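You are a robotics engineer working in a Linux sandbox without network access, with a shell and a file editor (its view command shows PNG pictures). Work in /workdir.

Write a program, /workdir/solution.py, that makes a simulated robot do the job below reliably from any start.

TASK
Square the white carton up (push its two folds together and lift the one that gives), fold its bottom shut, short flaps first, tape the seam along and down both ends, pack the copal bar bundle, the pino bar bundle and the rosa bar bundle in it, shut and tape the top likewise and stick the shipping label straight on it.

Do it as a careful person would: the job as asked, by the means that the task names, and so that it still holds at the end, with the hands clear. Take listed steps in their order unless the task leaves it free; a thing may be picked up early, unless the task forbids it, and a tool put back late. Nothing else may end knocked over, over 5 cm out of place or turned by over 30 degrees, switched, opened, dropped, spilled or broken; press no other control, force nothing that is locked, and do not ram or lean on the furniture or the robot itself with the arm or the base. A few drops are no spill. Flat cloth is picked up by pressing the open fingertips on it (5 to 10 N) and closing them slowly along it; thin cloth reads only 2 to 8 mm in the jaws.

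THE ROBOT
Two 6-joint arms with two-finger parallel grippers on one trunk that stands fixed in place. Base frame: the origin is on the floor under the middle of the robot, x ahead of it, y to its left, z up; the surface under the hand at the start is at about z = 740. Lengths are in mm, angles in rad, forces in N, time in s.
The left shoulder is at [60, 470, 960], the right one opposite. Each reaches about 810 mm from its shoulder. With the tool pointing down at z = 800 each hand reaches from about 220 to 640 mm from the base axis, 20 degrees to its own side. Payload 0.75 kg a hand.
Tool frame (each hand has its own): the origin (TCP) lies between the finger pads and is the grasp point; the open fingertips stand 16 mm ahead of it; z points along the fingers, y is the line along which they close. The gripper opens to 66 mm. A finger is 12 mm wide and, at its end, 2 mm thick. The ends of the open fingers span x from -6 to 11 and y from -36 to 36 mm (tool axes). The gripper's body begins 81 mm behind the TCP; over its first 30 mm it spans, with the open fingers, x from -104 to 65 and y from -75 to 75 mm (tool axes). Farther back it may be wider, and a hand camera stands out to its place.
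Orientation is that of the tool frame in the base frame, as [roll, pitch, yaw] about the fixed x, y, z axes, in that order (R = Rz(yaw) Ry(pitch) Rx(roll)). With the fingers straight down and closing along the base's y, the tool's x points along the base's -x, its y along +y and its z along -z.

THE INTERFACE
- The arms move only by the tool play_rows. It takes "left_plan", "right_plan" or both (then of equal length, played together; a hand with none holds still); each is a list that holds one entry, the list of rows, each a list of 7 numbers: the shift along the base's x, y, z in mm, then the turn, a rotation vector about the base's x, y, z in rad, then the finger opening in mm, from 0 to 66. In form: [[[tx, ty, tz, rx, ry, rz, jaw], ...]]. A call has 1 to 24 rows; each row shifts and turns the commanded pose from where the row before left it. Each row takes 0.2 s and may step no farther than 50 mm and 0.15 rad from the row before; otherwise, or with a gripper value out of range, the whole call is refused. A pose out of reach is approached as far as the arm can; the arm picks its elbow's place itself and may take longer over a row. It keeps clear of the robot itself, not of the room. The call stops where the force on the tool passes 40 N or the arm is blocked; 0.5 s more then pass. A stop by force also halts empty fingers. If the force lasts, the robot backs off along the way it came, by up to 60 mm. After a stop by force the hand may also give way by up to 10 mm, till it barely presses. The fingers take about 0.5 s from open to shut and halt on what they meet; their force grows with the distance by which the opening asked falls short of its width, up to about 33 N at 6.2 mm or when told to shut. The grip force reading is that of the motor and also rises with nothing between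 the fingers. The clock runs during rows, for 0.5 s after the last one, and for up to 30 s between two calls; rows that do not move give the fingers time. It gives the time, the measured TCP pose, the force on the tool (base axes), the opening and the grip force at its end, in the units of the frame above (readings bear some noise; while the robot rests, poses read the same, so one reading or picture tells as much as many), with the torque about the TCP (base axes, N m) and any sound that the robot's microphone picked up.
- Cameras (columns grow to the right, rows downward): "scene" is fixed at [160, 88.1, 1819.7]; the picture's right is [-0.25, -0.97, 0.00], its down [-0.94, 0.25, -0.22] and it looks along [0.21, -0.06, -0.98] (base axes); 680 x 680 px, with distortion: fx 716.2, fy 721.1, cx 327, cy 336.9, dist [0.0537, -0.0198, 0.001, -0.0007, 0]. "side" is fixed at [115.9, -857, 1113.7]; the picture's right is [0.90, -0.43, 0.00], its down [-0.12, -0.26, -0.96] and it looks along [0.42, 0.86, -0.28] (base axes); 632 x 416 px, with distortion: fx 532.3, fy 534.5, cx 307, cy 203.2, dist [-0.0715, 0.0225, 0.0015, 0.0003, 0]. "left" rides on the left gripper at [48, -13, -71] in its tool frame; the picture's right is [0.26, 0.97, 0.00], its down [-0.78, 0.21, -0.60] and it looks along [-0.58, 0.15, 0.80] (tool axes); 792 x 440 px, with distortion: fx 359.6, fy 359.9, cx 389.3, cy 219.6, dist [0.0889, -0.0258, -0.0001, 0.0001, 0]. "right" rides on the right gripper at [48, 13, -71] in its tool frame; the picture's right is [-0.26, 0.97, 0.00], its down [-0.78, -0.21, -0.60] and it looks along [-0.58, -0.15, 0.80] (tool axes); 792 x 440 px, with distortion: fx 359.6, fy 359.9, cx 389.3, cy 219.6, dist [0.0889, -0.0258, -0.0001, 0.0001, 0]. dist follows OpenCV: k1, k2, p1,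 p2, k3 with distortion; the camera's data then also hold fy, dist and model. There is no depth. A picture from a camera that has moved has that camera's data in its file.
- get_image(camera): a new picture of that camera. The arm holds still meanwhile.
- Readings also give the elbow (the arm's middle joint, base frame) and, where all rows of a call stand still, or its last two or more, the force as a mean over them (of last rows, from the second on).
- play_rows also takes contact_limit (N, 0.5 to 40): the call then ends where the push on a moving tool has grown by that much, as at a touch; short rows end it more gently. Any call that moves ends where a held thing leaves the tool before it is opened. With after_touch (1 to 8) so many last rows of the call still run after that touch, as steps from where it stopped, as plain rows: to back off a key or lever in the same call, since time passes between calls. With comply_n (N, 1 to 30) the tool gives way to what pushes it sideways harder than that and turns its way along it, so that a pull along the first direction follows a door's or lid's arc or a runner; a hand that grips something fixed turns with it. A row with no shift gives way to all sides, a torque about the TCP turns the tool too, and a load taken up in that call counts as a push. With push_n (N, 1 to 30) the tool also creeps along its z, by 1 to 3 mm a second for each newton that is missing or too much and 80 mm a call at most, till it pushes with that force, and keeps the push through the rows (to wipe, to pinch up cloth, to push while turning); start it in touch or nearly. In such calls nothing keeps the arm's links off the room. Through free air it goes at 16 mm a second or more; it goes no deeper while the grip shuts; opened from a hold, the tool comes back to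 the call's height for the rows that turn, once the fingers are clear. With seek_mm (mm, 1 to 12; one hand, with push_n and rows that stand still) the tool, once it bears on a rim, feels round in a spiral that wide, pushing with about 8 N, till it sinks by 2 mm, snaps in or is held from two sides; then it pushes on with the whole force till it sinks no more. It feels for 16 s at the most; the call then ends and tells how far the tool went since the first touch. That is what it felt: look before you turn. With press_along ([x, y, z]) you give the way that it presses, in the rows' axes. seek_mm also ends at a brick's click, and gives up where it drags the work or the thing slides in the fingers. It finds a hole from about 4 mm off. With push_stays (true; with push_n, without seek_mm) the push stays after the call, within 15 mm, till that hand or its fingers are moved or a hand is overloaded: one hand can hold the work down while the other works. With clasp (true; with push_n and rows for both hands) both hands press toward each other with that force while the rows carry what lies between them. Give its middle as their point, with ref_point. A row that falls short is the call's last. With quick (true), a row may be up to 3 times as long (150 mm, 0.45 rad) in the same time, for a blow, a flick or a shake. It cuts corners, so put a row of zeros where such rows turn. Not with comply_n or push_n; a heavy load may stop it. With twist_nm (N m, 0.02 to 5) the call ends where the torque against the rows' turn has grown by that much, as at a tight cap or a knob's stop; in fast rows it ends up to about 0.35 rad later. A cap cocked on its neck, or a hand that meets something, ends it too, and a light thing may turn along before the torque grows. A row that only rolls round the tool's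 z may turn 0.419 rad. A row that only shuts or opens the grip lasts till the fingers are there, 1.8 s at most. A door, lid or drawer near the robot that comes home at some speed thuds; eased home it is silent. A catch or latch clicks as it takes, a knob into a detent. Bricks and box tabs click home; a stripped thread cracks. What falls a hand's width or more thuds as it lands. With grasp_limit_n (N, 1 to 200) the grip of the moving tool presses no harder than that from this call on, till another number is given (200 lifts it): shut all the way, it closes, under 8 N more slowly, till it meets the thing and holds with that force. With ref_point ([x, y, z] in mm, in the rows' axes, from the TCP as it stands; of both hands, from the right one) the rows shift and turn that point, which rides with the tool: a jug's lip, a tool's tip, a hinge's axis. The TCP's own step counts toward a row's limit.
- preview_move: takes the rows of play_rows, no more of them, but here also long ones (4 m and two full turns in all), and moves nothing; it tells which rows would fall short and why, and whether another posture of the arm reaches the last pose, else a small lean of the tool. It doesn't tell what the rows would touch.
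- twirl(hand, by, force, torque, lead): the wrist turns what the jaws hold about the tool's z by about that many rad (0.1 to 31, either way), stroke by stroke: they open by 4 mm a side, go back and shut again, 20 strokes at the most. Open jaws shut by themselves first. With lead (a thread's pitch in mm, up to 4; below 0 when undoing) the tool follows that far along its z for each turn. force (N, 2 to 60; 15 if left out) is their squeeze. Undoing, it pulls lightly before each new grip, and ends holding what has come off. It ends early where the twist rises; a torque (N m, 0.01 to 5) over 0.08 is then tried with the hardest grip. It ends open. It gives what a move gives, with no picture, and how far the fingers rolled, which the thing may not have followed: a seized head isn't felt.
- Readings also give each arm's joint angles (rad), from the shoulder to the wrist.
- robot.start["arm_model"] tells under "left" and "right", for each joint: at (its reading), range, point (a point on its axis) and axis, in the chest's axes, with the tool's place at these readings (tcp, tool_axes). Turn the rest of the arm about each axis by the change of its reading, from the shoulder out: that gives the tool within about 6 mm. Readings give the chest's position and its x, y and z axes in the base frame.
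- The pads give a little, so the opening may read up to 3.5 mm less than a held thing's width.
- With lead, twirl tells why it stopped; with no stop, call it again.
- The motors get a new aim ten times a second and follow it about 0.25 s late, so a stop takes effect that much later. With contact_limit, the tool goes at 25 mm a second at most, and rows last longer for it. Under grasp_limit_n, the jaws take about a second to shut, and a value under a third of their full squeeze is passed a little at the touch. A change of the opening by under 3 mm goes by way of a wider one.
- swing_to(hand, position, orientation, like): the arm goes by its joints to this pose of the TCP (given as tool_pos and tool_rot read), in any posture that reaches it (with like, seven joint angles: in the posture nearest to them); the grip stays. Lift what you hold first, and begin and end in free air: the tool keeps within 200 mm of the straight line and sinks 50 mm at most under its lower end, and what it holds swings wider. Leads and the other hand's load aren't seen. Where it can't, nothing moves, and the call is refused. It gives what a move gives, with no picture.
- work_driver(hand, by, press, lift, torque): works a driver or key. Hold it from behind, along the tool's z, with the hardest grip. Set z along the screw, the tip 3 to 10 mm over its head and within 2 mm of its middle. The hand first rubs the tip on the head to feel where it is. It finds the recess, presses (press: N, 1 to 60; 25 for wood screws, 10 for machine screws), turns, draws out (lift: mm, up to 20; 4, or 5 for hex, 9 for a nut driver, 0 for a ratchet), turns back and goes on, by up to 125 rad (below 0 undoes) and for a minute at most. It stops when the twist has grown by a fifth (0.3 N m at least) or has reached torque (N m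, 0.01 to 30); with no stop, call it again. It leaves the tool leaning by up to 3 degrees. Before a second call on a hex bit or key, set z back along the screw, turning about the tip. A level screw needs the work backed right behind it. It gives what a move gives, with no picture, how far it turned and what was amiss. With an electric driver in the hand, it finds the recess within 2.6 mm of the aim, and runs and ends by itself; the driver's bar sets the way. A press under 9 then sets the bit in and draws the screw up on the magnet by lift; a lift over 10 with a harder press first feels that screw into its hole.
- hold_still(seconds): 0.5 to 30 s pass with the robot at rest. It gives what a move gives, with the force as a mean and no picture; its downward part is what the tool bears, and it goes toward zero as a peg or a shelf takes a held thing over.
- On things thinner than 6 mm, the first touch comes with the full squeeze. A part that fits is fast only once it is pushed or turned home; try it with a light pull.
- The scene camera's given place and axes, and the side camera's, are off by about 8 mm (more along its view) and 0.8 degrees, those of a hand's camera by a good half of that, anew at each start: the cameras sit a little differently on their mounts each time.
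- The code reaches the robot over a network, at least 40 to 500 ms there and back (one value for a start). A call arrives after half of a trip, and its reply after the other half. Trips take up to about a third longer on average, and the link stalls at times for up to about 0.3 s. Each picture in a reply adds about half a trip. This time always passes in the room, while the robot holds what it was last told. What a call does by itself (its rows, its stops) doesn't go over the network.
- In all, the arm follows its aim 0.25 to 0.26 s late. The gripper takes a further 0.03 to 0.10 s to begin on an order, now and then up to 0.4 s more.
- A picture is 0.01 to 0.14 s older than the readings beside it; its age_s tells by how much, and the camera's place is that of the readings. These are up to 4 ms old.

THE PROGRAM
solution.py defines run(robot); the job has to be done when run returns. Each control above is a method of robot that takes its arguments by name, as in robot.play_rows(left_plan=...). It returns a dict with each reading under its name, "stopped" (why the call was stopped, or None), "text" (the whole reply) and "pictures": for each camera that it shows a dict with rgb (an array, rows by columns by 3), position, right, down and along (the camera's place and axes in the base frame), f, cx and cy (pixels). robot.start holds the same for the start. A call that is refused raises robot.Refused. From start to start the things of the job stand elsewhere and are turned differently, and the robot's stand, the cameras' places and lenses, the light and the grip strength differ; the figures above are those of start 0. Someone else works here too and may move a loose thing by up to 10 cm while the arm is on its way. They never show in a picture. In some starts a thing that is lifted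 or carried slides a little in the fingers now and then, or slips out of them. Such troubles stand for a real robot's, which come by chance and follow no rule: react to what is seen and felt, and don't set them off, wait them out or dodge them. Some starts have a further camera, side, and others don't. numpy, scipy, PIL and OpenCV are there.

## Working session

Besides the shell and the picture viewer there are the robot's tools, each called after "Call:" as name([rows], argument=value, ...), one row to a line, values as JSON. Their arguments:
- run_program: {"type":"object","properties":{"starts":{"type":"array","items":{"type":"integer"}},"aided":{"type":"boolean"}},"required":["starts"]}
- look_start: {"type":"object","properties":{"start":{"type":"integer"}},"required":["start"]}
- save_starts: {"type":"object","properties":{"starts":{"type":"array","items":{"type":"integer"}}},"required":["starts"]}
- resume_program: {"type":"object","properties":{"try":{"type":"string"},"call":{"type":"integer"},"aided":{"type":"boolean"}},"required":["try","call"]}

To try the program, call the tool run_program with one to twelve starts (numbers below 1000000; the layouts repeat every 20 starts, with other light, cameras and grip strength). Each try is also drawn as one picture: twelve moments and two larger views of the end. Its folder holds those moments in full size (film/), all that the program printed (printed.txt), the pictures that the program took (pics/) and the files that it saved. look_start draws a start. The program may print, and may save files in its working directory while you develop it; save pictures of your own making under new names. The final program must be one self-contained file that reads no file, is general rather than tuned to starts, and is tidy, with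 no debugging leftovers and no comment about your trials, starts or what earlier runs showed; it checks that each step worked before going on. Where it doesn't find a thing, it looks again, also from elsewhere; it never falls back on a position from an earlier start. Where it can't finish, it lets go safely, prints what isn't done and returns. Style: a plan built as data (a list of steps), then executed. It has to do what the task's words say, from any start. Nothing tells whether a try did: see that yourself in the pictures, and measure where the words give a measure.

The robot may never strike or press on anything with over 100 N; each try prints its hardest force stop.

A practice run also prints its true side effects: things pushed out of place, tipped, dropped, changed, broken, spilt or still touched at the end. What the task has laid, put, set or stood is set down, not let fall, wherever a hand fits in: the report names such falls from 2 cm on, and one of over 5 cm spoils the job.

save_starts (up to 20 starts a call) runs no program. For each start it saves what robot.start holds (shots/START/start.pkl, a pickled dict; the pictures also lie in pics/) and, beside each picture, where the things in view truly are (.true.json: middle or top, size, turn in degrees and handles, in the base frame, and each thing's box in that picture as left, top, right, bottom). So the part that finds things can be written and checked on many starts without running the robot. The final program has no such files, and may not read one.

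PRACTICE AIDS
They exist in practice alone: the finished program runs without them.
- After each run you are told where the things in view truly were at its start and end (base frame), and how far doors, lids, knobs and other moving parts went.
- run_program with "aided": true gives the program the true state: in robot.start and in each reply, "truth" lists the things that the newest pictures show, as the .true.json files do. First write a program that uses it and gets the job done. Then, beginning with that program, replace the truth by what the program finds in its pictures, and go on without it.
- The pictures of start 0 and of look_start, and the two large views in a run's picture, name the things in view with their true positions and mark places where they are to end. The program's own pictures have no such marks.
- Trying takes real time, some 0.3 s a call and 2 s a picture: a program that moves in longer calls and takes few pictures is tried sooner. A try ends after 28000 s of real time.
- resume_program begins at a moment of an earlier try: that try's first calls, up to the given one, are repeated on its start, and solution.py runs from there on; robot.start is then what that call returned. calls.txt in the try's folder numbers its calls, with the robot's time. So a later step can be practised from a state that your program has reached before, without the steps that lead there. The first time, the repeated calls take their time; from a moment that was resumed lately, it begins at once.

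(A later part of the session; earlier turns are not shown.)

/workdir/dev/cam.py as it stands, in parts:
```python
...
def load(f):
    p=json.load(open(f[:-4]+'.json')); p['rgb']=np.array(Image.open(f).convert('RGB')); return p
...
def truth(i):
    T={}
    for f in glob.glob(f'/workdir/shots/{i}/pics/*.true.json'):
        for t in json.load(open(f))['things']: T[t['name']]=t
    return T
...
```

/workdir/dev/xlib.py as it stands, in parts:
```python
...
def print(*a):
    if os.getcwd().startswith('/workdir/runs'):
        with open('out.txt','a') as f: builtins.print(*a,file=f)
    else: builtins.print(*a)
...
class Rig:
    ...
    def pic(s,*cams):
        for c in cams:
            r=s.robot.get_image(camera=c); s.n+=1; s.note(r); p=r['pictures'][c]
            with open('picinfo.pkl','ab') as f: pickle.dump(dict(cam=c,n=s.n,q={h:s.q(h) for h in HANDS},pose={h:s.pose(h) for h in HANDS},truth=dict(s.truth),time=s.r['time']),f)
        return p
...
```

```bash
cd /workdir; ls dev runs v; cat dev/xlib.py; cat dev/e7.py; cat dev/mk.sh
```

```text
dev:
cam.py
dry.py
e1.py
e2.py
e3.py
e4.py
e5.py
e6.py
e7.py
mk.sh
show.py
t1.py
t2.py
xlib.py

runs:
002_start0
003_start2
003_start4
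004_start4
005_start4
006_start4
007_start4
008_start2
009_start2

v:
a.jpg
b.jpg
scenes0.jpg
scenes1.jpg
scenes2.jpg
# experiment library
import numpy as np, os, sys, time, json, pickle
from scipy.spatial.transform import Rotation as Ro
np.set_printoptions(suppress=True,precision=1,linewidth=200)
import builtins
def print(*a):
    if os.getcwd().startswith('/workdir/runs'):
        with open('out.txt','a') as f: builtins.print(*a,file=f)
    else: builtins.print(*a)
A=lambda *a: np.array(a[0] if len(a)==1 else a,float)
X,Y,Z=np.eye(3)
T0=time.time()
HANDS=('left','right')
def unit(v): v=A(v); return v/np.linalg.norm(v)
def rot(ax,deg): return Ro.from_rotvec(unit(ax)*np.radians(deg)).as_matrix()
def rv(R): return Ro.from_matrix(R).as_rotvec()
def ex(v): return Ro.from_rotvec(v).as_matrix()
def frame(z,y):
    z=unit(z); y=A(y); y=unit(y-z*(y@z)); return np.stack([np.cross(y,z),y,z],1)
def framex(z,x):
    z=unit(z); x=A(x); x=unit(x-z*(x@z)); return np.stack([x,np.cross(z,x),z],1)
DOWN=frame([0,0,-1],[0,1,0])
SH={'left':A(60,470,960),'right':A(60,-470,960)}; SG={'left':-1,'right':1}
def Rz(a): c,s=np.cos(a),np.sin(a); return A([[c,-s,0],[s,c,0],[0,0,1]])
def Ry(a): c,s=np.cos(a),np.sin(a); return A([[c,0,s],[0,1,0],[-s,0,c]])
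def fk(h,q):
    s=SG[h]; R=Rz(s*q[0])@Ry(q[1]); p=SH[h]+R@A(59.55,0,300); R=R@Ry(q[2]); p=p+R@A(0,0,300)
    R=R@Rz(s*q[3])@Ry(q[4])@Rz(s*q[5]); return p+R@A(0,0,199.8),R
def ik(h,p,R):
    s=SG[h]; w=A(p)-199.8*R[:,2]-SH[h]; q1=np.arctan2(w[1],w[0]); r=np.hypot(w[0],w[1]); d=np.linalg.norm(w); L=np.hypot(59.55,300); o=np.arctan2(59.55,300)
    dd=min(d,605.8)
    a=np.arctan2(r,w[2]); u=a-np.arccos((L*L+dd*dd-9e4)/(2*L*dd)); f=a+np.arccos((9e4+dd*dd-L*L)/(600*dd))
    M=(Rz(q1)@Ry(f)).T@R
    return A(s*q1,u-o,f-u+o,s*np.arctan2(M[1,2],M[0,2]),np.arccos(np.clip(M[2,2],-1,1)),s*np.arctan2(M[2,1],-M[2,0])),d
def flip(q): q=A(q).copy(); q[3]-=np.pi*np.sign(q[3]); q[4]*=-1; q[5]-=np.pi*np.sign(q[5]); return q
class Rig:
    def __init__(s,robot,cmd=None):
        s.robot=robot; s.r=robot.start; s.truth={}; s.n=0; s.log=[]
        s.cmd={h:s.pose(h) for h in HANDS}; s.jaw={h:(66 if s.r[h+'_gripper_width']>60 else 0) for h in HANDS}
        s.note(s.r); s.quiet=False
    def pose(s,h): return A(s.r[h+'_tool_pos']),Ro.from_euler('xyz',s.r[h+'_tool_rot']).as_matrix()
    def q(s,h): return A(s.r[h+'_joint angles'])[[0,1,3,4,5,6]]
    def note(s,r):
        for t in r.get('truth',[]): s.truth[t['name'].replace('white carton ','')]=dict(t,n=s.n)
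    def dump(s):
        with open('log.pkl','ab') as f: pickle.dump(dict(n=s.n,r={k:v for k,v in s.r.items() if k not in('pictures',)},cmd=dict(s.cmd),jaw=dict(s.jaw),truth=dict(s.truth)),f)
    def restore(s,run,t=None):
        t=s.r['time'] if t is None else t
        e=min(readlog(run),key=lambda e:abs(e['r']['time']-t)); s.cmd=e['cmd']; s.jaw=e['jaw']
        for k,v in e['truth'].items(): s.truth.setdefault(k,v)
        print('restored',e['r']['time'],t)
    def pic(s,*cams):
        for c in cams:
            r=s.robot.get_image(camera=c); s.n+=1; s.note(r); p=r['pictures'][c]
            with open('picinfo.pkl','ab') as f: pickle.dump(dict(cam=c,n=s.n,q={h:s.q(h) for h in HANDS},pose={h:s.pose(h) for h in HANDS},truth=dict(s.truth),time=s.r['time']),f)
        return p
    def play(s,tag='',**k):
        paths={h:k.pop(h) for h in HANDS if h in k}
        n=max(len(v) for v in paths.values())
        for i in range(0,n,24):
            plan={}
            for h,path in paths.items():
                path=path+[path[-1]]*(n-len(path)); rows=[]
                for p,R,j in path[i:i+24]:
                    q,d=ik(h,p,R)
                    if d>598 or q[1]>1.2 or q[2]>3.05 or q[4]>2.15: print('  REACH',tag,h,p,q,d)
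                    p0,R0=s.cmd[h]; rows.append([float(v) for v in (*(p-p0),*rv(R@R0.T),j)]); s.cmd[h]=(A(p),R); s.jaw[h]=j
                plan[h+'_plan']=[rows]
            s.r=s.robot.play_rows(**plan,**k); s.n+=1; s.note(s.r)
            s.report(tag,paths)
            if s.r['stopped']:
                for h in paths: s.cmd[h]=s.pose(h)
            s.dump()
            if s.r['stopped']: break
        return s.r
    def report(s,tag,hs):
        if s.quiet and not s.r['stopped']: return
        o=f"{s.r['time']:.1f}/{time.time()-T0:.0f} {tag}"
        for h in hs:
            p,R=s.pose(h); o+=f" | {h[0]} {p.round().astype(int)} e{(p-s.cmd[h][0]).round().astype(int)} r{np.degrees(rv(R@s.cmd[h][1].T)).round().astype(int)} F{A(s.r[h+'_wrist_force']).round().astype(int)} w{s.r[h+'_gripper_width']}"
        ext={k:v for k,v in s.r.items() if not k.startswith(('left_','right_','chest','text','time','truth','pictures')) and v and 'joints allow' not in k and not k.startswith(('stopped in','stops so'))}
        print(o,ext or '')
    def line(s,h,wps,v=30,w=0.13):
        p0,R0=s.cmd[h]; j0=s.jaw[h]; out=[]
        for wp in wps:
            if isinstance(wp,int): out+=[(p0,R0,j0)]*wp; continue
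            wp=tuple(wp)+(None,)*4; p=p0 if wp[0] is None else A(wp[0]); R=R0 if wp[1] is None else wp[1]; j=j0 if wp[2] is None else wp[2]
            d=rv(R@R0.T); n=wp[3] or int(max(1,np.ceil(np.linalg.norm(p-p0)/v-1e-6),np.ceil(np.linalg.norm(d)/w-1e-6)))
            out+=[(p0+(p-p0)*t,ex(d*t)@R0,j) for t in np.arange(1,n+1)/n]; p0,R0,j0=p,R,j
        return out
    def go(s,tag='',v=30,w=0.13,**k):
        for h in HANDS:
            if h in k: k[h]=s.line(h,k[h],v,w)
        return s.play(tag,**k)
    def swing(s,h,p,R,like=None,tag='swing'):
        k={} if like is None else {'like':[float(x) for x in (like[0],like[1],0,*like[2:])]}
        s.r=s.robot.swing_to(hand=h,position=[float(x) for x in p],orientation=[float(x) for x in Ro.from_matrix(R).as_euler('xyz')],**k); s.n+=1; s.note(s.r); s.cmd[h]=(A(p),R); s.report(tag,[h]); s.dump()
    def thing(s,n):
        t=s.truth.get(n)
        if t: print('   ',n,{k:t[k] for k in ('centre','yaw','tilt','foot_top_z','handles') if k in t},'' if t['n']==s.n else 'OLD')
    def hold(s,t):
        s.r=s.robot.hold_still(seconds=t); s.n+=1; s.note(s.r); s.dump()
    def carton(s):
        T=s.truth; c=T['white carton']
        f=lambda e:[int(T[n+' '+e+' flap']['now']) if T.get(n+' '+e+' flap',{}).get('n')==s.n else None for n in('left','right','front','back')]
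        print('   carton',c['centre'],c['yaw'],c['tilt'],'wall',[T[n]['now'] for n in('left wall','right wall','back wall') if T.get(n,{}).get('n')==s.n],'bottom LRFB',f('bottom'),'top',f('top'))
def readlog(run,name='log.pkl'):
    import glob
    out=[]
    with open(glob.glob(f'/workdir/runs/{run}*/{name}')[0],'rb') as f:
        while True:
            try: out.append(pickle.load(f))
            except EOFError: return out
def run(robot):
    g=Rig(robot)
    def fr():
        c=g.truth['white carton']; a=np.radians(c['yaw']); u=A(np.cos(a),np.sin(a),0); v=np.cross(Z,u); o=A(c['centre']); o[2]=740; return o,u,v
    o,u,v=fr()
    t=np.radians(42); RL=frame(u*np.sin(t)-Z*np.cos(t),-u); RR=frame(-u*np.sin(t)-Z*np.cos(t),-u)
    L=lambda x,z,y=-15,j=0:(o+u*x+v*y+Z*z-16*RL[:,2],RL,j)
    Rr=lambda x,z,y=-15:(o+u*x+v*y+Z*z-16*RR[:,2],RR,0)
    g.go('over',left=[L(-113,100),L(-113,20),L(-113,-4)+(4,),2],right=[Rr(250,100),Rr(250,20),Rr(250,-8)+(4,),2])
    g.go('touch',right=[Rr(250,-12),2])
    z0=g.pose('right')[0][2]
    g.go('up',right=[Rr(250,25),Rr(250,10),2],v=8)
    zc=10
    for i in range(3):
        e=g.pose('right')[0][2]-z0-6.5
        if e<0.5: break
        zc-=e; g.go('adj',right=[Rr(244,zc),2],v=4)
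    for x in (228,212,200,190):
        g.go('in',right=[Rr(x,zc+2),2],v=4); g.carton()
        if x==212: g.pic('left','right')
    for z in (20,30):
        g.go('up',right=[Rr(190,z),2],v=4); g.carton()
    if g.truth['left wall']['now']>5: g.pic('side'); return
    g.go('back',right=[Rr(240,20),Rr(255,20)],left=[L(-115,-4),L(-120,60)],v=10)
    o,u,v=fr(); t=np.radians(14); RL=frame(u*np.sin(t)-Z*np.cos(t),-u)
    L=lambda x,z,y=-58:(o+u*x+v*y+Z*z-16*RL[:,2]-34*RL[:,1],RL,66)
    g.go('slot',left=[L(12,60),L(12,25),L(12,2)+(4,),2],right=[Rr(245,20,-40),Rr(245,-9,-40)]); g.carton(); g.pic('left')
    for x in (25,35,45):
        g.go('slide',left=[L(x,-2),2],v=3); g.carton()
    g.pic('left')
    g.go('press',left=[L(40,-14),2],v=3); g.carton()
    for x,z in ((240,10),(240,20),(238,35)):
        g.go('up',right=[Rr(x,z,-40),2],v=4); g.carton()
    g.pic('left','side')
#!/bin/bash
cd /workdir/dev; cat xlib.py "$@" > ../solution.py; python3 -m py_compile ../solution.py; date
```

View /workdir/start0/pics/000_scene.png

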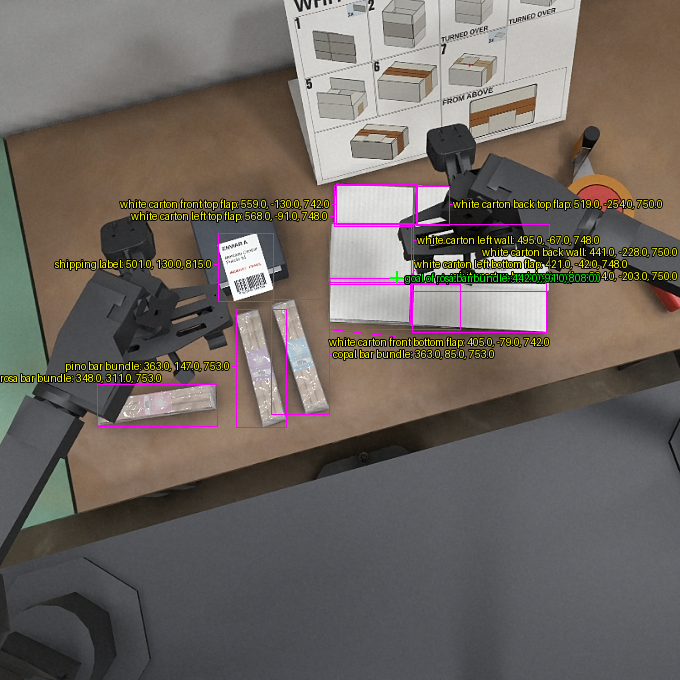

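View /workdir/start0/pics/000_side.png

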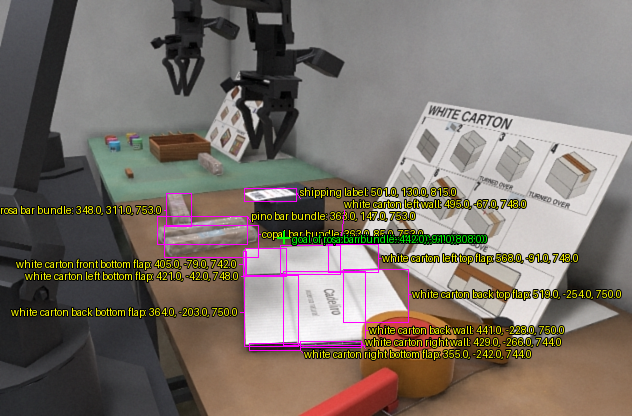

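```bash
cd /workdir; python3 -c "
import json,glob
f=glob.glob('shots/0/pics/*scene*.true.json')[0]
d=json.load(open(f))
d=d if isinstance(d,list) else d.get('things',d)
for t in d: print(json.dumps(t))
"; cat runs/009_start2/out.txt | head -60; ls runs/009_start2; cat runs/009_start2/printed.txt | tail -30
```

```text
{"name": "white carton", "centre": [482.0, -105.0, 742.0], "size": [210.0, 96.0, 4.0], "yaw": -108.0, "tilt": 0, "foot_top_z": [740.0, 743.0]}
{"name": "copal bar bundle", "centre": [363.0, 85.0, 753.0], "size": [34.0, 175.0, 25.0], "yaw": -87.0, "tilt": 0, "foot_top_z": [740.0, 765.0], "box": [271, 299, 329, 414]}
{"name": "white carton inside", "top": [442.0, -91.0, 808.0], "size": [198.0, 118.0], "yaw": -108.0}
{"name": "pino bar bundle", "centre": [363.0, 147.0, 753.0], "size": [34.0, 175.0, 25.0], "yaw": -90.0, "tilt": 0, "foot_top_z": [740.0, 765.0], "box": [236, 309, 286, 427]}
{"name": "rosa bar bundle", "centre": [348.0, 311.0, 753.0], "size": [34.0, 175.0, 25.0], "yaw": 173.0, "tilt": 0, "foot_top_z": [740.0, 765.0], "box": [97, 384, 217, 426]}
{"name": "shipping label", "centre": [501.0, 130.0, 815.0], "size": [60.0, 90.0, 0.0], "yaw": -88.0, "tilt": 0, "foot_top_z": [814.0, 816.0], "box": [218, 233, 273, 301]}
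{"name": "white carton back bottom flap", "centre": [364.0, -203.0, 750.0], "handles": [[330.0, -227.0, 750.0]], "moves": "turns", "axis": [-0.31, -0.95, 0.0], "pivot": [396.0, -213.0, 750.0], "now": 0.0, "shut_open": [90.0, 0.0], "box": [412, 283, 546, 332]}
{"name": "white carton front bottom flap", "centre": [405.0, -79.0, 742.0], "handles": [[392.0, -39.0, 742.0]], "moves": "turns", "axis": [0.31, 0.95, 0.0], "pivot": [436.0, -90.0, 742.0], "now": 0.0, "shut_open": [90.0, 0.0], "box": [329, 284, 460, 329]}
{"name": "white carton left bottom flap", "centre": [421.0, -42.0, 748.0], "handles": [[391.0, -54.0, 749.0]], "moves": "turns", "axis": [-0.31, -0.95, 0.03], "pivot": [453.0, -53.0, 748.0], "now": 0.0, "shut_open": [90.0, 0.0], "box": [329, 278, 410, 323]}
{"name": "white carton back wall", "centre": [441.0, -228.0, 750.0], "moves": "turns", "axis": [-0.95, 0.31, 0.0], "pivot": [408.0, -328.0, 748.0], "now": 178.0, "shut_open": [90.0, 0.0], "box": [411, 224, 549, 291]}
{"name": "white carton left wall", "centre": [495.0, -67.0, 748.0], "moves": "turns", "axis": [-0.95, 0.31, 0.0], "pivot": [474.0, -128.0, 748.0], "now": 2.0, "shut_open": [90.0, 0.0], "box": [329, 223, 413, 282]}
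{"name": "white carton right bottom flap", "centre": [355.0, -242.0, 744.0], "handles": [[338.0, -215.0, 743.0]], "moves": "turns", "axis": [0.31, 0.95, -0.03], "pivot": [387.0, -252.0, 744.0], "now": -0.0, "shut_open": [90.0, 0.0]}
{"name": "white carton right wall", "centre": [429.0, -266.0, 744.0], "moves": "turns", "axis": [-0.95, 0.31, 0.0], "pivot": [449.0, -204.0, 743.0], "now": 2.0, "shut_open": [90.0, 0.0]}
{"name": "white carton back top flap", "centre": [519.0, -254.0, 750.0], "handles": [[542.0, -261.0, 750.0]], "moves": "turns", "axis": [0.31, 0.95, 0.0], "pivot": [487.0, -243.0, 750.0], "now": 0.0, "shut_open": [90.0, 0.0], "box": [416, 186, 449, 225]}
{"name": "white carton front top flap", "centre": [559.0, -130.0, 742.0], "handles": [[583.0, -138.0, 742.0]], "moves": "turns", "axis": [-0.31, -0.95, 0.0], "pivot": [528.0, -120.0, 742.0], "now": 0.0, "shut_open": [90.0, 0.0], "box": [336, 184, 417, 224]}
{"name": "white carton left top flap", "centre": [568.0, -91.0, 748.0], "handles": [[592.0, -99.0, 748.0]], "moves": "turns", "axis": [0.31, 0.95, -0.03], "pivot": [537.0, -80.0, 748.0], "now": 0.0, "shut_open": [90.0, 0.0], "box": [334, 185, 413, 226]}
restored 41.1 41.1
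43.7/41 in | r [ 392 -324  795] e[ -2 -20  -6] r[-1  3 -2] F[  0 -15   0] w40.2 
   carton [397.0, -91.0, 754.0] -87.0 6 wall [2.0, 2.0, 178.0] bottom LRFB [0, 0, 0, 0] top [0, 0, 0, None]
46.3/43 in | r [ 397 -322  799] e[  2 -26  -2] r[-2  3 -2] F[  0 -21   2] w40.2 
   carton [398.0, -90.0, 755.0] -87.0 7 wall [2.0, 2.0, 178.0] bottom LRFB [0, 0, 0, 0] top [0, 0, 0, None]
48.9/47 in | r [ 398 -320  801] e[  4 -32   0] r[-2  2 -2] F[  1 -27   4] w40.2 
   carton [400.0, -88.0, 755.0] -86.0 7 wall [2.0, 2.0, 178.0] bottom LRFB [0, 0, 0, 0] top [0, 0, 0, None]
51.6/50 in | r [ 402 -318  803] e[  8 -38   2] r[-2  2 -2] F[ -1 -28   4] w40.2 
   carton [401.0, -87.0, 756.0] -86.0 8 wall [2.0, 2.0, 178.0] bottom LRFB [0, 0, 0, 0] top [0, 0, 0, None]
   carton [402.0, -86.0, 756.0] -86.0 8 wall [2.0, 2.0, 178.0] bottom LRFB [0, 0, 0, 0] top [0, 0, 0, None]
calls.txt
film
film.png
log.pkl
out.txt
printed.txt
solution.py
```

```bash
cd /workdir/dev; cat dry.py show.py; cat e6.py; python3 - <<'E'
import cam,numpy as np
for i in range(20):
    T={}
    import glob,json
    for f in glob.glob(f'../shots/{i}/pics/*.true.json'):
        d=json.load(open(f)); d=d if isinstance(d,list) else d.get('things',d)
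        for t in d: T[t['name']]=t
    s=f'{i:2d} '
    for n in ('white carton','copal bar bundle','pino bar bundle','rosa bar bundle','shipping label','red tape gun'):
        t=T.get(n)
        s+=(f"{n[:5]}({t['centre'][0]:.0f},{t['centre'][1]:.0f},{t['yaw']:.0f}) " if t else '- ')
    print(s)
E
```

```text
import sys,os; sys.path.insert(0,'/workdir'); sys.path.insert(0,'/workdir/dev')
import solution as S, cam, numpy as np
os.makedirs('/tmp/dry',exist_ok=True); os.chdir('/tmp/dry')
class Fake:
    class Refused(Exception): pass
    def __init__(s,a,t=None):
        if len(a)>=3:
            L=S.readlog(a); e=L[-1] if t is None else min(L,key=lambda e:abs(e['r']['time']-float(t))); s.start=dict(e['r']); s.start['truth']=list(e['truth'].values()); s.cmd=dict(e['cmd'])
        else:
            s.start=cam.start(int(a)); s.start['truth']=list(cam.truth(int(a)).values()); s.start.pop('arm_model')
            s.cmd={h:(S.A(s.start[h+'_tool_pos']),S.Ro.from_euler('xyz',s.start[h+'_tool_rot']).as_matrix()) for h in S.HANDS}
        s.r=dict(s.start)
    def out(s):
        for h in S.HANDS:
            s.r[h+'_tool_pos']=s.cmd[h][0]; s.r[h+'_tool_rot']=S.Ro.from_matrix(s.cmd[h][1]).as_euler('xyz'); q=S.ik(h,*s.cmd[h])[0]; s.r[h+'_joint angles']=[q[0],q[1],0,*q[2:]]
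            s.r[h+'_gripper_width']=q.round(1)
        return dict(s.r)
    def play_rows(s,**k):
        for h in S.HANDS:
            for r in k.get(h+'_plan',[[]])[0]:
                m=3 if k.get('quick') else 1
                assert np.linalg.norm(r[:3])<=50*m and np.linalg.norm(r[3:6])<=0.15*m and 0<=r[6]<=66,r
                s.cmd[h]=(s.cmd[h][0]+r[:3],S.ex(r[3:6])@s.cmd[h][1]); n=len(k[h+'_plan'][0])
        s.r['time']+=n*.2+.9
        return s.out()
    def swing_to(s,hand,position,orientation,like=None):
        s.cmd[hand]=(S.A(position),S.Ro.from_euler('xyz',orientation).as_matrix()); s.r['time']+=3; return s.out()
    def hold_still(s,seconds): return s.out()
    def get_image(s,camera): return {'pictures':{camera:None},'truth':s.r['truth']}
S.Rig.thing=lambda *a:None; S.Rig.carton=lambda *a:None
S.run(Fake(*sys.argv[1:]))
import sys
from cam import *
# show.py run cols scale [filters...]
run=glob.glob(f'/workdir/runs/{sys.argv[1]}*')[0]; cols=int(sys.argv[2]); sc=float(sys.argv[3]); flt=sys.argv[4:]
fs=[f for f in sorted(glob.glob(run+'/pics/*.png')) if '/000_' not in f and (not flt or any(x in f.split('/')[-1] for x in flt))]
if flt and flt[0]=='film': fs=sorted(glob.glob(run+'/film/*.png'))
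ims=[]
for f in fs:
    im=cv2.resize(np.array(Image.open(f).convert('RGB')),None,fx=sc,fy=sc,interpolation=cv2.INTER_AREA if sc<1 else cv2.INTER_CUBIC)
    im=(255*(im/255.)**0.8).astype(np.uint8)
    cv2.putText(im,f.split('/')[-1][:-4],(4,16),0,0.5,(255,255,0),1); ims.append(im)
grid(ims,cols,'/workdir/v/a.jpg'); print(len(ims))
def run(robot):
    g=Rig(robot); g.restore('008'); c=g.truth['white carton']; a=np.radians(c['yaw']); u=A(np.cos(a),np.sin(a),0)
    for i in range(4):
        g.go('in',right=[(g.cmd['right'][0]-u*8,),6],v=3); g.carton()
        if g.truth['left wall']['now']>5 or g.r['stopped']: break
    g.hold(4); g.carton()
    if g.truth['left wall']['now']>5:
        c=g.truth['white carton']; o=A(c['centre']); o[2]=743; R=g.cmd['right'][1]; v=np.cross(Z,u)
        for th in (45,60,75,90,100):
            t=np.radians(th); g.go(f'arc{th}',right=[(o-v*10+u*(113+130*np.cos(t))+Z*(130*np.sin(t)+12),),1],v=6); g.carton()
        g.pic('side')
        for th in (85,70,50):
            t=np.radians(th); g.go(f'arc{th}',right=[(o-v*10+u*(113+130*np.cos(t))+Z*(130*np.sin(t)+12),),1],v=6); g.carton()
 0 white(482,-105,-108) copal(363,85,-87) pino (363,147,-90) rosa (348,311,173) shipp(501,130,-88) - 
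 1 white(391,-101,-114) copal(405,73,-89) pino (351,158,-96) rosa (362,300,138) shipp(544,186,-104) - 
 2 white(399,-104,-87) copal(290,90,-89) pino (289,142,-90) rosa (345,267,101) shipp(472,112,-87) - 
 3 white(261,-123,-86) copal(278,36,-90) pino (299,100,-88) rosa (351,265,-164) shipp(474,120,-52) - 
 4 white(377,-93,-88) copal(352,61,-81) pino (299,151,-110) rosa (296,290,119) shipp(471,183,-72) - 
 5 white(458,-217,-88) copal(446,-15,-82) pino (480,94,-90) rosa (429,204,-79) shipp(627,58,-96) - 
 6 white(298,-111,-95) copal(306,66,-93) pino (328,143,-83) rosa (290,225,-90) shipp(487,179,-78) - 
 7 white(430,-221,-87) copal(352,-63,-96) pino (351,29,-112) rosa (345,203,83) shipp(536,111,-81) - 
 8 white(410,-164,-118) copal(386,20,-86) pino (423,98,-93) rosa (419,229,135) shipp(614,134,-105) - 
 9 white(371,-207,-60) copal(370,-26,-81) pino (296,41,-91) rosa (332,183,60) shipp(537,45,-89) - 
10 white(293,-84,-73) copal(321,84,-96) pino (318,175,-91) rosa (381,284,-94) shipp(500,154,-77) - 
11 white(455,-188,-84) copal(458,188,104) pino (346,-4,-91) rosa (353,75,-87) shipp(514,32,-95) - 
12 white(446,-233,-80) copal(343,-68,-93) pino (360,3,-99) rosa (330,161,55) shipp(516,-31,-79) - 
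13 white(449,-223,-85) copal(340,-18,-81) pino (363,47,-90) rosa (366,208,-165) shipp(510,10,-88) - 
14 white(423,-187,-127) copal(304,-9,-86) pino (387,62,-93) rosa (384,184,39) shipp(532,54,-94) - 
15 white(321,-147,-102) copal(371,21,-90) pino (362,102,-85) rosa (344,240,149) shipp(531,178,-116) - 
16 white(384,-191,-100) copal(384,-14,-85) pino (347,69,-98) rosa (360,159,-73) shipp(544,97,-106) - 
17 white(350,-34,-86) copal(479,112,-94) pino (376,180,-95) rosa (376,319,-74) shipp(549,239,-108) - 
18 white(342,-158,-108) copal(462,18,-92) pino (336,107,-76) rosa (352,254,155) shipp(513,184,-94) - 
19 white(356,-160,-124) copal(288,9,-80) pino (332,84,-93) rosa (302,227,26) shipp(489,104,-75) - 
```

```bash
cd /workdir/dev; sed -i 's/t=np.radians(14)/t=np.radians(27)/' e7.py; ./mk.sh e7.py; python3 dry.py 2 | cut -c1-200
```

```text
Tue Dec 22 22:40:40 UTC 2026
4.9/0 over | l [378  19 748] e[0 0 0] r[0 0 0] F[0 0 0] w[ 0.8  0.8  1.7  1.4  0.5 -0.4] | r [ 398 -365  744] e[0 0 0] r[0 0 0] F[ 0 -1  0] w[-0.1  0.6  2.1  1.   0.9 -1. ] 
6.4/0 touch | r [ 398 -365  740] e[0 0 0] r[0 0 0] F[ 0 -1  0] w[-0.1  0.6  2.1  1.1  0.9 -1. ] 
9.1/0 up | r [ 398 -365  762] e[0 0 0] r[0 0 0] F[ 0 -1  0] w[-0.1  0.6  2.1  1.   0.9 -1. ] 
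11.4/0 adj | r [ 397 -359  746] e[0 0 0] r[0 0 0] F[ 0 -1  0] w[-0.1  0.6  2.1  1.1  0.9 -1. ] 
13.7/0 in | r [ 397 -343  748] e[0 0 0] r[0 0 0] F[ 0 -1  0] w[-0.   0.6  2.1  1.1  0.9 -1. ] 
15.8/0 in | r [ 396 -327  748] e[0 0 0] r[0 0 0] F[ 0 -1  0] w[ 0.   0.6  2.1  1.1  0.8 -1. ] 
17.7/0 in | r [ 395 -315  748] e[0 0 0] r[0 0 0] F[ 0 -1  0] w[ 0.1  0.6  2.1  1.2  0.8 -1. ] 
19.6/0 in | r [ 395 -305  748] e[0 0 0] r[0 0 0] F[ 0 -1  0] w[ 0.1  0.6  2.1  1.2  0.8 -1. ] 
22.1/0 up | r [ 395 -305  772] e[0 0 0] r[0 0 0] F[ 0 -1  0] w[ 0.1  0.5  2.1  1.1  0.8 -0.9] 
24.0/0 up | r [ 395 -305  782] e[0 0 0] r[0 0 0] F[ 0 -1  0] w[ 0.1  0.5  2.1  1.1  0.8 -0.9] 
26.5/0 back | l [377  26 812] e[0 0 0] r[0 0 0] F[0 0 0] w[ 0.8  0.6  1.7  1.2  0.5 -0.1] | r [ 398 -370  772] e[0 0 0] r[0 0 0] F[ 0 -1  0] w[-0.1  0.5  2.1  1.   0.9 -0.9] 
30.2/0 slot | l [ 343 -142  772] e[0 0 0] r[0 0 0] F[0 0 0] w[1.1 1.2 0.6 0.2 0.9 1. ] | r [ 372 -361  743] e[0 0 0] r[0 0 0] F[ 0 -1  0] w[-0.1  0.6  2.2  1.1  0.8 -1.1] 
  REACH slide left [ 343.2 -147.2  770.1] [1.1 1.2 0.6 0.2 0.9 1. ] 595.8234598173309
  REACH slide left [ 343.3 -149.8  769.3] [1.1 1.2 0.5 0.2 1.  1. ] 598.1993803792562
  REACH slide left [ 343.5 -152.4  768.5] [1.1 1.3 0.5 0.2 1.  1.1] 600.578223134637
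  REACH slide left [ 343.6 -155.   767.7] [1.1 1.3 0.4 0.2 1.  1.1] 602.9599534969047
  REACH slide left [ 343.6 -155.   767.7] [1.1 1.3 0.4 0.2 1.  1.1] 602.9599534969047
  REACH slide left [ 343.6 -155.   767.7] [1.1 1.3 0.4 0.2 1.  1.1] 602.9599534969047
32.5/0 slide | l [ 344 -155  768] e[0 0 0] r[0 0 0] F[0 0 0] w[1.1 1.3 0.4 0.2 1.  1.1] 
  REACH slide left [ 343.7 -157.5  767.7] [1.1 1.4 0.3 0.2 1.1 1.1] 605.234125848386
  REACH slide left [ 343.9 -160.   767.7] [1.1 1.4 0.2 0.2 1.1 1.1] 607.5100728892735
  REACH slide left [ 344.  -162.5  767.7] [1.1 1.4 0.2 0.2 1.1 1.1] 609.7877747482323
  REACH slide left [ 344.1 -165.   767.7] [1.1 1.4 0.2 0.2 1.1 1.1] 612.0672118345104
  REACH slide left [ 344.1 -165.   767.7] [1.1 1.4 0.2 0.2 1.1 1.1] 612.0672118345104
  REACH slide left [ 344.1 -165.   767.7] [1.1 1.4 0.2 0.2 1.1 1.1] 612.0672118345104
34.6/0 slide | l [ 344 -165  768] e[0 0 0] r[0 0 0] F[0 0 0] w[1.1 1.4 0.2 0.2 1.1 1.1] 
  REACH slide left [ 344.2 -167.5  767.7] [1.1 1.4 0.2 0.2 1.1 1.1] 614.3483648332939
  REACH slide left [ 344.4 -170.   767.7] [1.1 1.4 0.2 0.2 1.1 1.1] 616.6312147011472
  REACH slide left [ 344.5 -172.5  767.7] [1.1 1.4 0.2 0.2 1.1 1.1] 618.9157426615377
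  REACH slide left [ 344.6 -175.   767.7] [1.1 1.4 0.2 0.2 1.1 1.1] 621.2019302004408
  REACH slide left [ 344.6 -175.   767.7] [1.1 1.4 0.2 0.2 1.1 1.1] 621.2019302004408
  REACH slide left [ 344.6 -175.   767.7] [1.1 1.4 0.2 0.2 1.1 1.1] 621.2019302004408
36.7/0 slide | l [ 345 -175  768] e[0 0 0] r[0 0 0] F[0 0 0] w[1.1 1.4 0.2 0.2 1.1 1.1] 
  REACH press left [ 344.6 -174.   765.3] [1.1 1.4 0.2 0.2 1.1 1.1] 620.3471689376782
  REACH press left [ 344.5 -173.   762.9] [1.1 1.4 0.2 0.2 1.1 1.1] 619.5021403782487
  REACH press left [ 344.5 -172.   760.5] [1.1 1.4 0.2 0.2 1.1 1.1] 618.6668844034489
  REACH press left [ 344.4 -171.   758.1] [1.1 1.4 0.2 0.2 1.1 1.1] 617.841440647768
  REACH press left [ 344.4 -170.   755.7] [1.1 1.4 0.2 0.2 1.1 1.1] 617.0258484909269
  REACH press left [ 344.4 -170.   755.7] [1.1 1.4 0.2 0.2 1.1 1.1] 617.0258484909269
  REACH press left [ 344.4 -170.   755.7] [1.1 1.4 0.2 0.2 1.1 1.1] 617.0258484909269
39.0/0 press | l [ 344 -170  756] e[0 0 0] r[0 0 0] F[0 0 0] w[1.1 1.4 0.2 0.2 1.1 1.1] 
41.3/0 up | r [ 372 -356  762] e[0 0 0] r[0 0 0] F[ 0 -1  0] w[-0.1  0.5  2.2  1.1  0.9 -1. ] 
43.2/0 up | r [ 372 -356  772] e[0 0 0] r[0 0 0] F[ 0 -1  0] w[-0.1  0.5  2.2  1.1  0.9 -1. ] 
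45.3/0 up | r [ 372 -354  787] e[0 0 0] r[0 0 0] F[ 0 -1  0] w[-0.1  0.5  2.2  1.   0.9 -1. ] 
```

```bash
cd /workdir/dev; python3 - <<'E'
s=open('e7.py').read()
s=s[:s.index("    if g.truth['left wall']['now']>5: g.pic")]+"    g.pic('side')\n"
open('e7.py','w').write(s)
E
./mk.sh e7.py
```

```text
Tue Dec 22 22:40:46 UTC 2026
```

Call:
run_program(starts=[2], aided=true)

```text
start 2: the program ran to its end; ended at 25 s after 13 calls; force stops 0; side effects: order carton back is still touched; order carton left is still touched; order pino is still touched; picture: runs/010_start2/film.png
truly, at the start (base frame, mm): white carton middle [399.0, -104.0, 742.0], turned -87.0 degrees; copal bar bundle middle [290.0, 90.0, 753.0], turned -89.0 degrees; white carton inside top [357.0, -106.0, 808.0], turned -87.0 degrees; pino bar bundle middle [289.0, 142.0, 753.0], turned -90.0 degrees; rosa bar bundle middle [345.0, 267.0, 753.0], turned 101.0 degrees; shipping label middle [472.0, 112.0, 815.0], turned -87.0 degrees; white carton left bottom flap middle [319.0, -68.0, 748.0], turned to 0.0 degrees (shut 90.0, open 0.0); white carton front bottom flap middle [317.0, -108.0, 742.0], turned to 0.0 degrees (shut 90.0, open 0.0); white carton left wall middle [397.0, -64.0, 748.0], turned to 2.0 degrees (shut 90.0, open 0.0); white carton back bottom flap middle [323.0, -238.0, 750.0], turned to 0.0 degrees (shut 90.0, open 0.0); white carton left top flap middle [474.0, -61.0, 748.0], turned to 0.0 degrees (shut 90.0, open 0.0); white carton back wall middle [405.0, -234.0, 750.0], turned to 178.0 degrees (shut 90.0, open 0.0); white carton front top flap middle [480.0, -101.0, 742.0], turned to 0.0 degrees (shut 90.0, open 0.0); white carton right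 bottom flap middle [329.0, -278.0, 744.0], turned to -0.0 degrees (shut 90.0, open 0.0); white carton right wall middle [406.0, -274.0, 744.0], turned to 2.0 degrees (shut 90.0, open 0.0); white carton back top flap middle [486.0, -230.0, 750.0], turned to 0.0 degrees (shut 90.0, open 0.0)
truly, at the end (base frame, mm): white carton middle [406.0, -90.0, 749.0], turned -87.0 degrees; copal bar bundle middle [290.0, 90.0, 753.0], turned -89.0 degrees; white carton inside top [364.0, -88.0, 815.0], turned -87.0 degrees; pino bar bundle middle [297.0, 142.0, 759.0], turned -87.0 degrees; rosa bar bundle middle [345.0, 267.0, 753.0], turned 101.0 degrees; shipping label middle [472.0, 112.0, 815.0], turned -87.0 degrees; white carton left wall middle [404.0, -50.0, 752.0], turned to 2.1 degrees (shut 90.0, open 0.0); white carton right wall middle [415.0, -260.0, 763.0], turned to 2.0 degrees (shut 90.0, open 0.0); white carton left bottom flap middle [327.0, -54.0, 752.0], turned to 0.0 degrees (shut 90.0, open 0.0); white carton right bottom flap middle [338.0, -263.0, 763.0], turned to 0.0 degrees (shut 90.0, open 0.0); white carton right top flap middle [492.0, -256.0, 763.0], turned to -0.0 degrees (shut 90.0, open 0.0); white carton back wall middle [413.0, -219.0, 766.0], turned to 178.0 degrees (shut 90.0, open 0.0); white carton left top flap middle [482.0, -46.0, 752.0], turned to 0.0 degrees (shut 90.0, open 0.0); white carton front bottom flap middle [325.0, -94.0, 749.0], turned to 0.2 degrees (shut 90.0, open 0.0); white carton back bottom flap middle [332.0, -223.0, 766.0], turned to 0.0 degrees (shut 90.0, open 0.0); white carton back top flap middle [494.0, -215.0, 766.0], turned to 0.0 degrees (shut 90.0, open 0.0)
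truly, parts that move: white carton left bottom flap turns from 90 (shut) to 0 (open) degrees: 0 at the start, 0 to 0 on the way, 0 at the end; white carton front bottom flap turns from 90 (shut) to 0 (open) degrees: 0 at the start, 0 to 0.2 on the way, 0.2 at the end; white carton left wall turns from 90 (shut) to 0 (open) degrees: 2 at the start, 2 to 2.1 on the way, 2.1 at the end; white carton back bottom flap turns from 90 (shut) to 0 (open) degrees: 0 at the start, 0 to 0 on the way, 0 at the end; white carton left top flap turns from 90 (shut) to 0 (open) degrees: 0 at the start, 0 to 0 on the way, 0 at the end; white carton back wall turns from 90 (shut) to 0 (open) degrees: 178 at the start, 178 to 178 on the way, 178 at the end; white carton front top flap turns from 90 (shut) to 0 (open) degrees: 0 at the start, 0 to 0 on the way, 0 at the end; white carton right bottom flap turns from 90 (shut) to 0 (open) degrees: -0 at the start, -0 to -0 on the way, 0 at the end
```

```bash
cd /workdir; cat runs/010*/out.txt
```

```text
4.8/6 over | l [376  17 762] e[-2 -2 14] r[-1  0  1] F[-3  0 13] w0.0 | r [ 392 -364  751] e[-5  1  7] r[1 0 0] F[-2  0  3] w0.0 
6.1/8 touch | r [ 393 -365  748] e[-4  1  8] r[1 0 0] F[-3  1  3] w0.0 
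8.7/12 up | r [ 396 -365  771] e[-2  0  9] r[1 0 0] F[0 0 2] w0.0 
10.9/15 adj | r [ 394 -359  754] e[-3  0  8] r[ 1  0 -1] F[-2  0  2] w0.0 
13.1/19 in | r [ 396 -346  753] e[-1 -3  5] r[ 1  0 -1] F[ 3 -3  1] w0.0 
   carton [399.0, -98.0, 742.0] -87.0 0 wall [2.0, 2.0, 178.0] bottom LRFB [0, 0, 0, 0] top [0, 0, None, 0]
15.1/23 in | r [ 399 -343  753] e[  3 -16   5] r[ 1  0 -2] F[  1 -17   8] w0.0 
   carton [401.0, -95.0, 742.0] -87.0 0 wall [2.0, 2.0, 178.0] bottom LRFB [0, 0, 0, 0] top [0, 0, None, 0]
17.7/31 in | r [ 402 -340  753] e[  7 -24   5] r[ 0 -1 -3] F[  0 -28  13] w0.0 
   carton [404.0, -93.0, 742.0] -87.0 0 wall [2.0, 2.0, 178.0] bottom LRFB [0, 0, 0, 0] top [0, 0, None, 0]
19.5/34 in | r [ 406 -338  753] e[ 11 -33   5] r[ 0 -1 -4] F[  0 -31  11] w0.0 
   carton [406.0, -92.0, 742.0] -87.0 0 wall [2.0, 2.0, 178.0] bottom LRFB [0, 0, 0, 0] top [0, 0, None, 0]
22.1/40 up | r [ 405 -338  768] e[ 10 -32  -4] r[-1  0 -4] F[  5 -27  -1] w0.0 
   carton [406.0, -91.0, 746.0] -87.0 2 wall [2.1, 2.0, 178.0] bottom LRFB [0, 0, 0, 0] top [0, 0, None, 0]
23.9/42 up | r [ 405 -336  777] e[ 10 -31  -5] r[-1 -1 -4] F[  6 -26   0] w0.0 
   carton [406.0, -90.0, 749.0] -87.0 4 wall [2.1, 2.0, 178.0] bottom LRFB [0, 0, 0, 0] top [0, 0, None, 0]
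```

```bash
cd /workdir/dev; python3 show.py 010 2 1.0
```

```text
3
```

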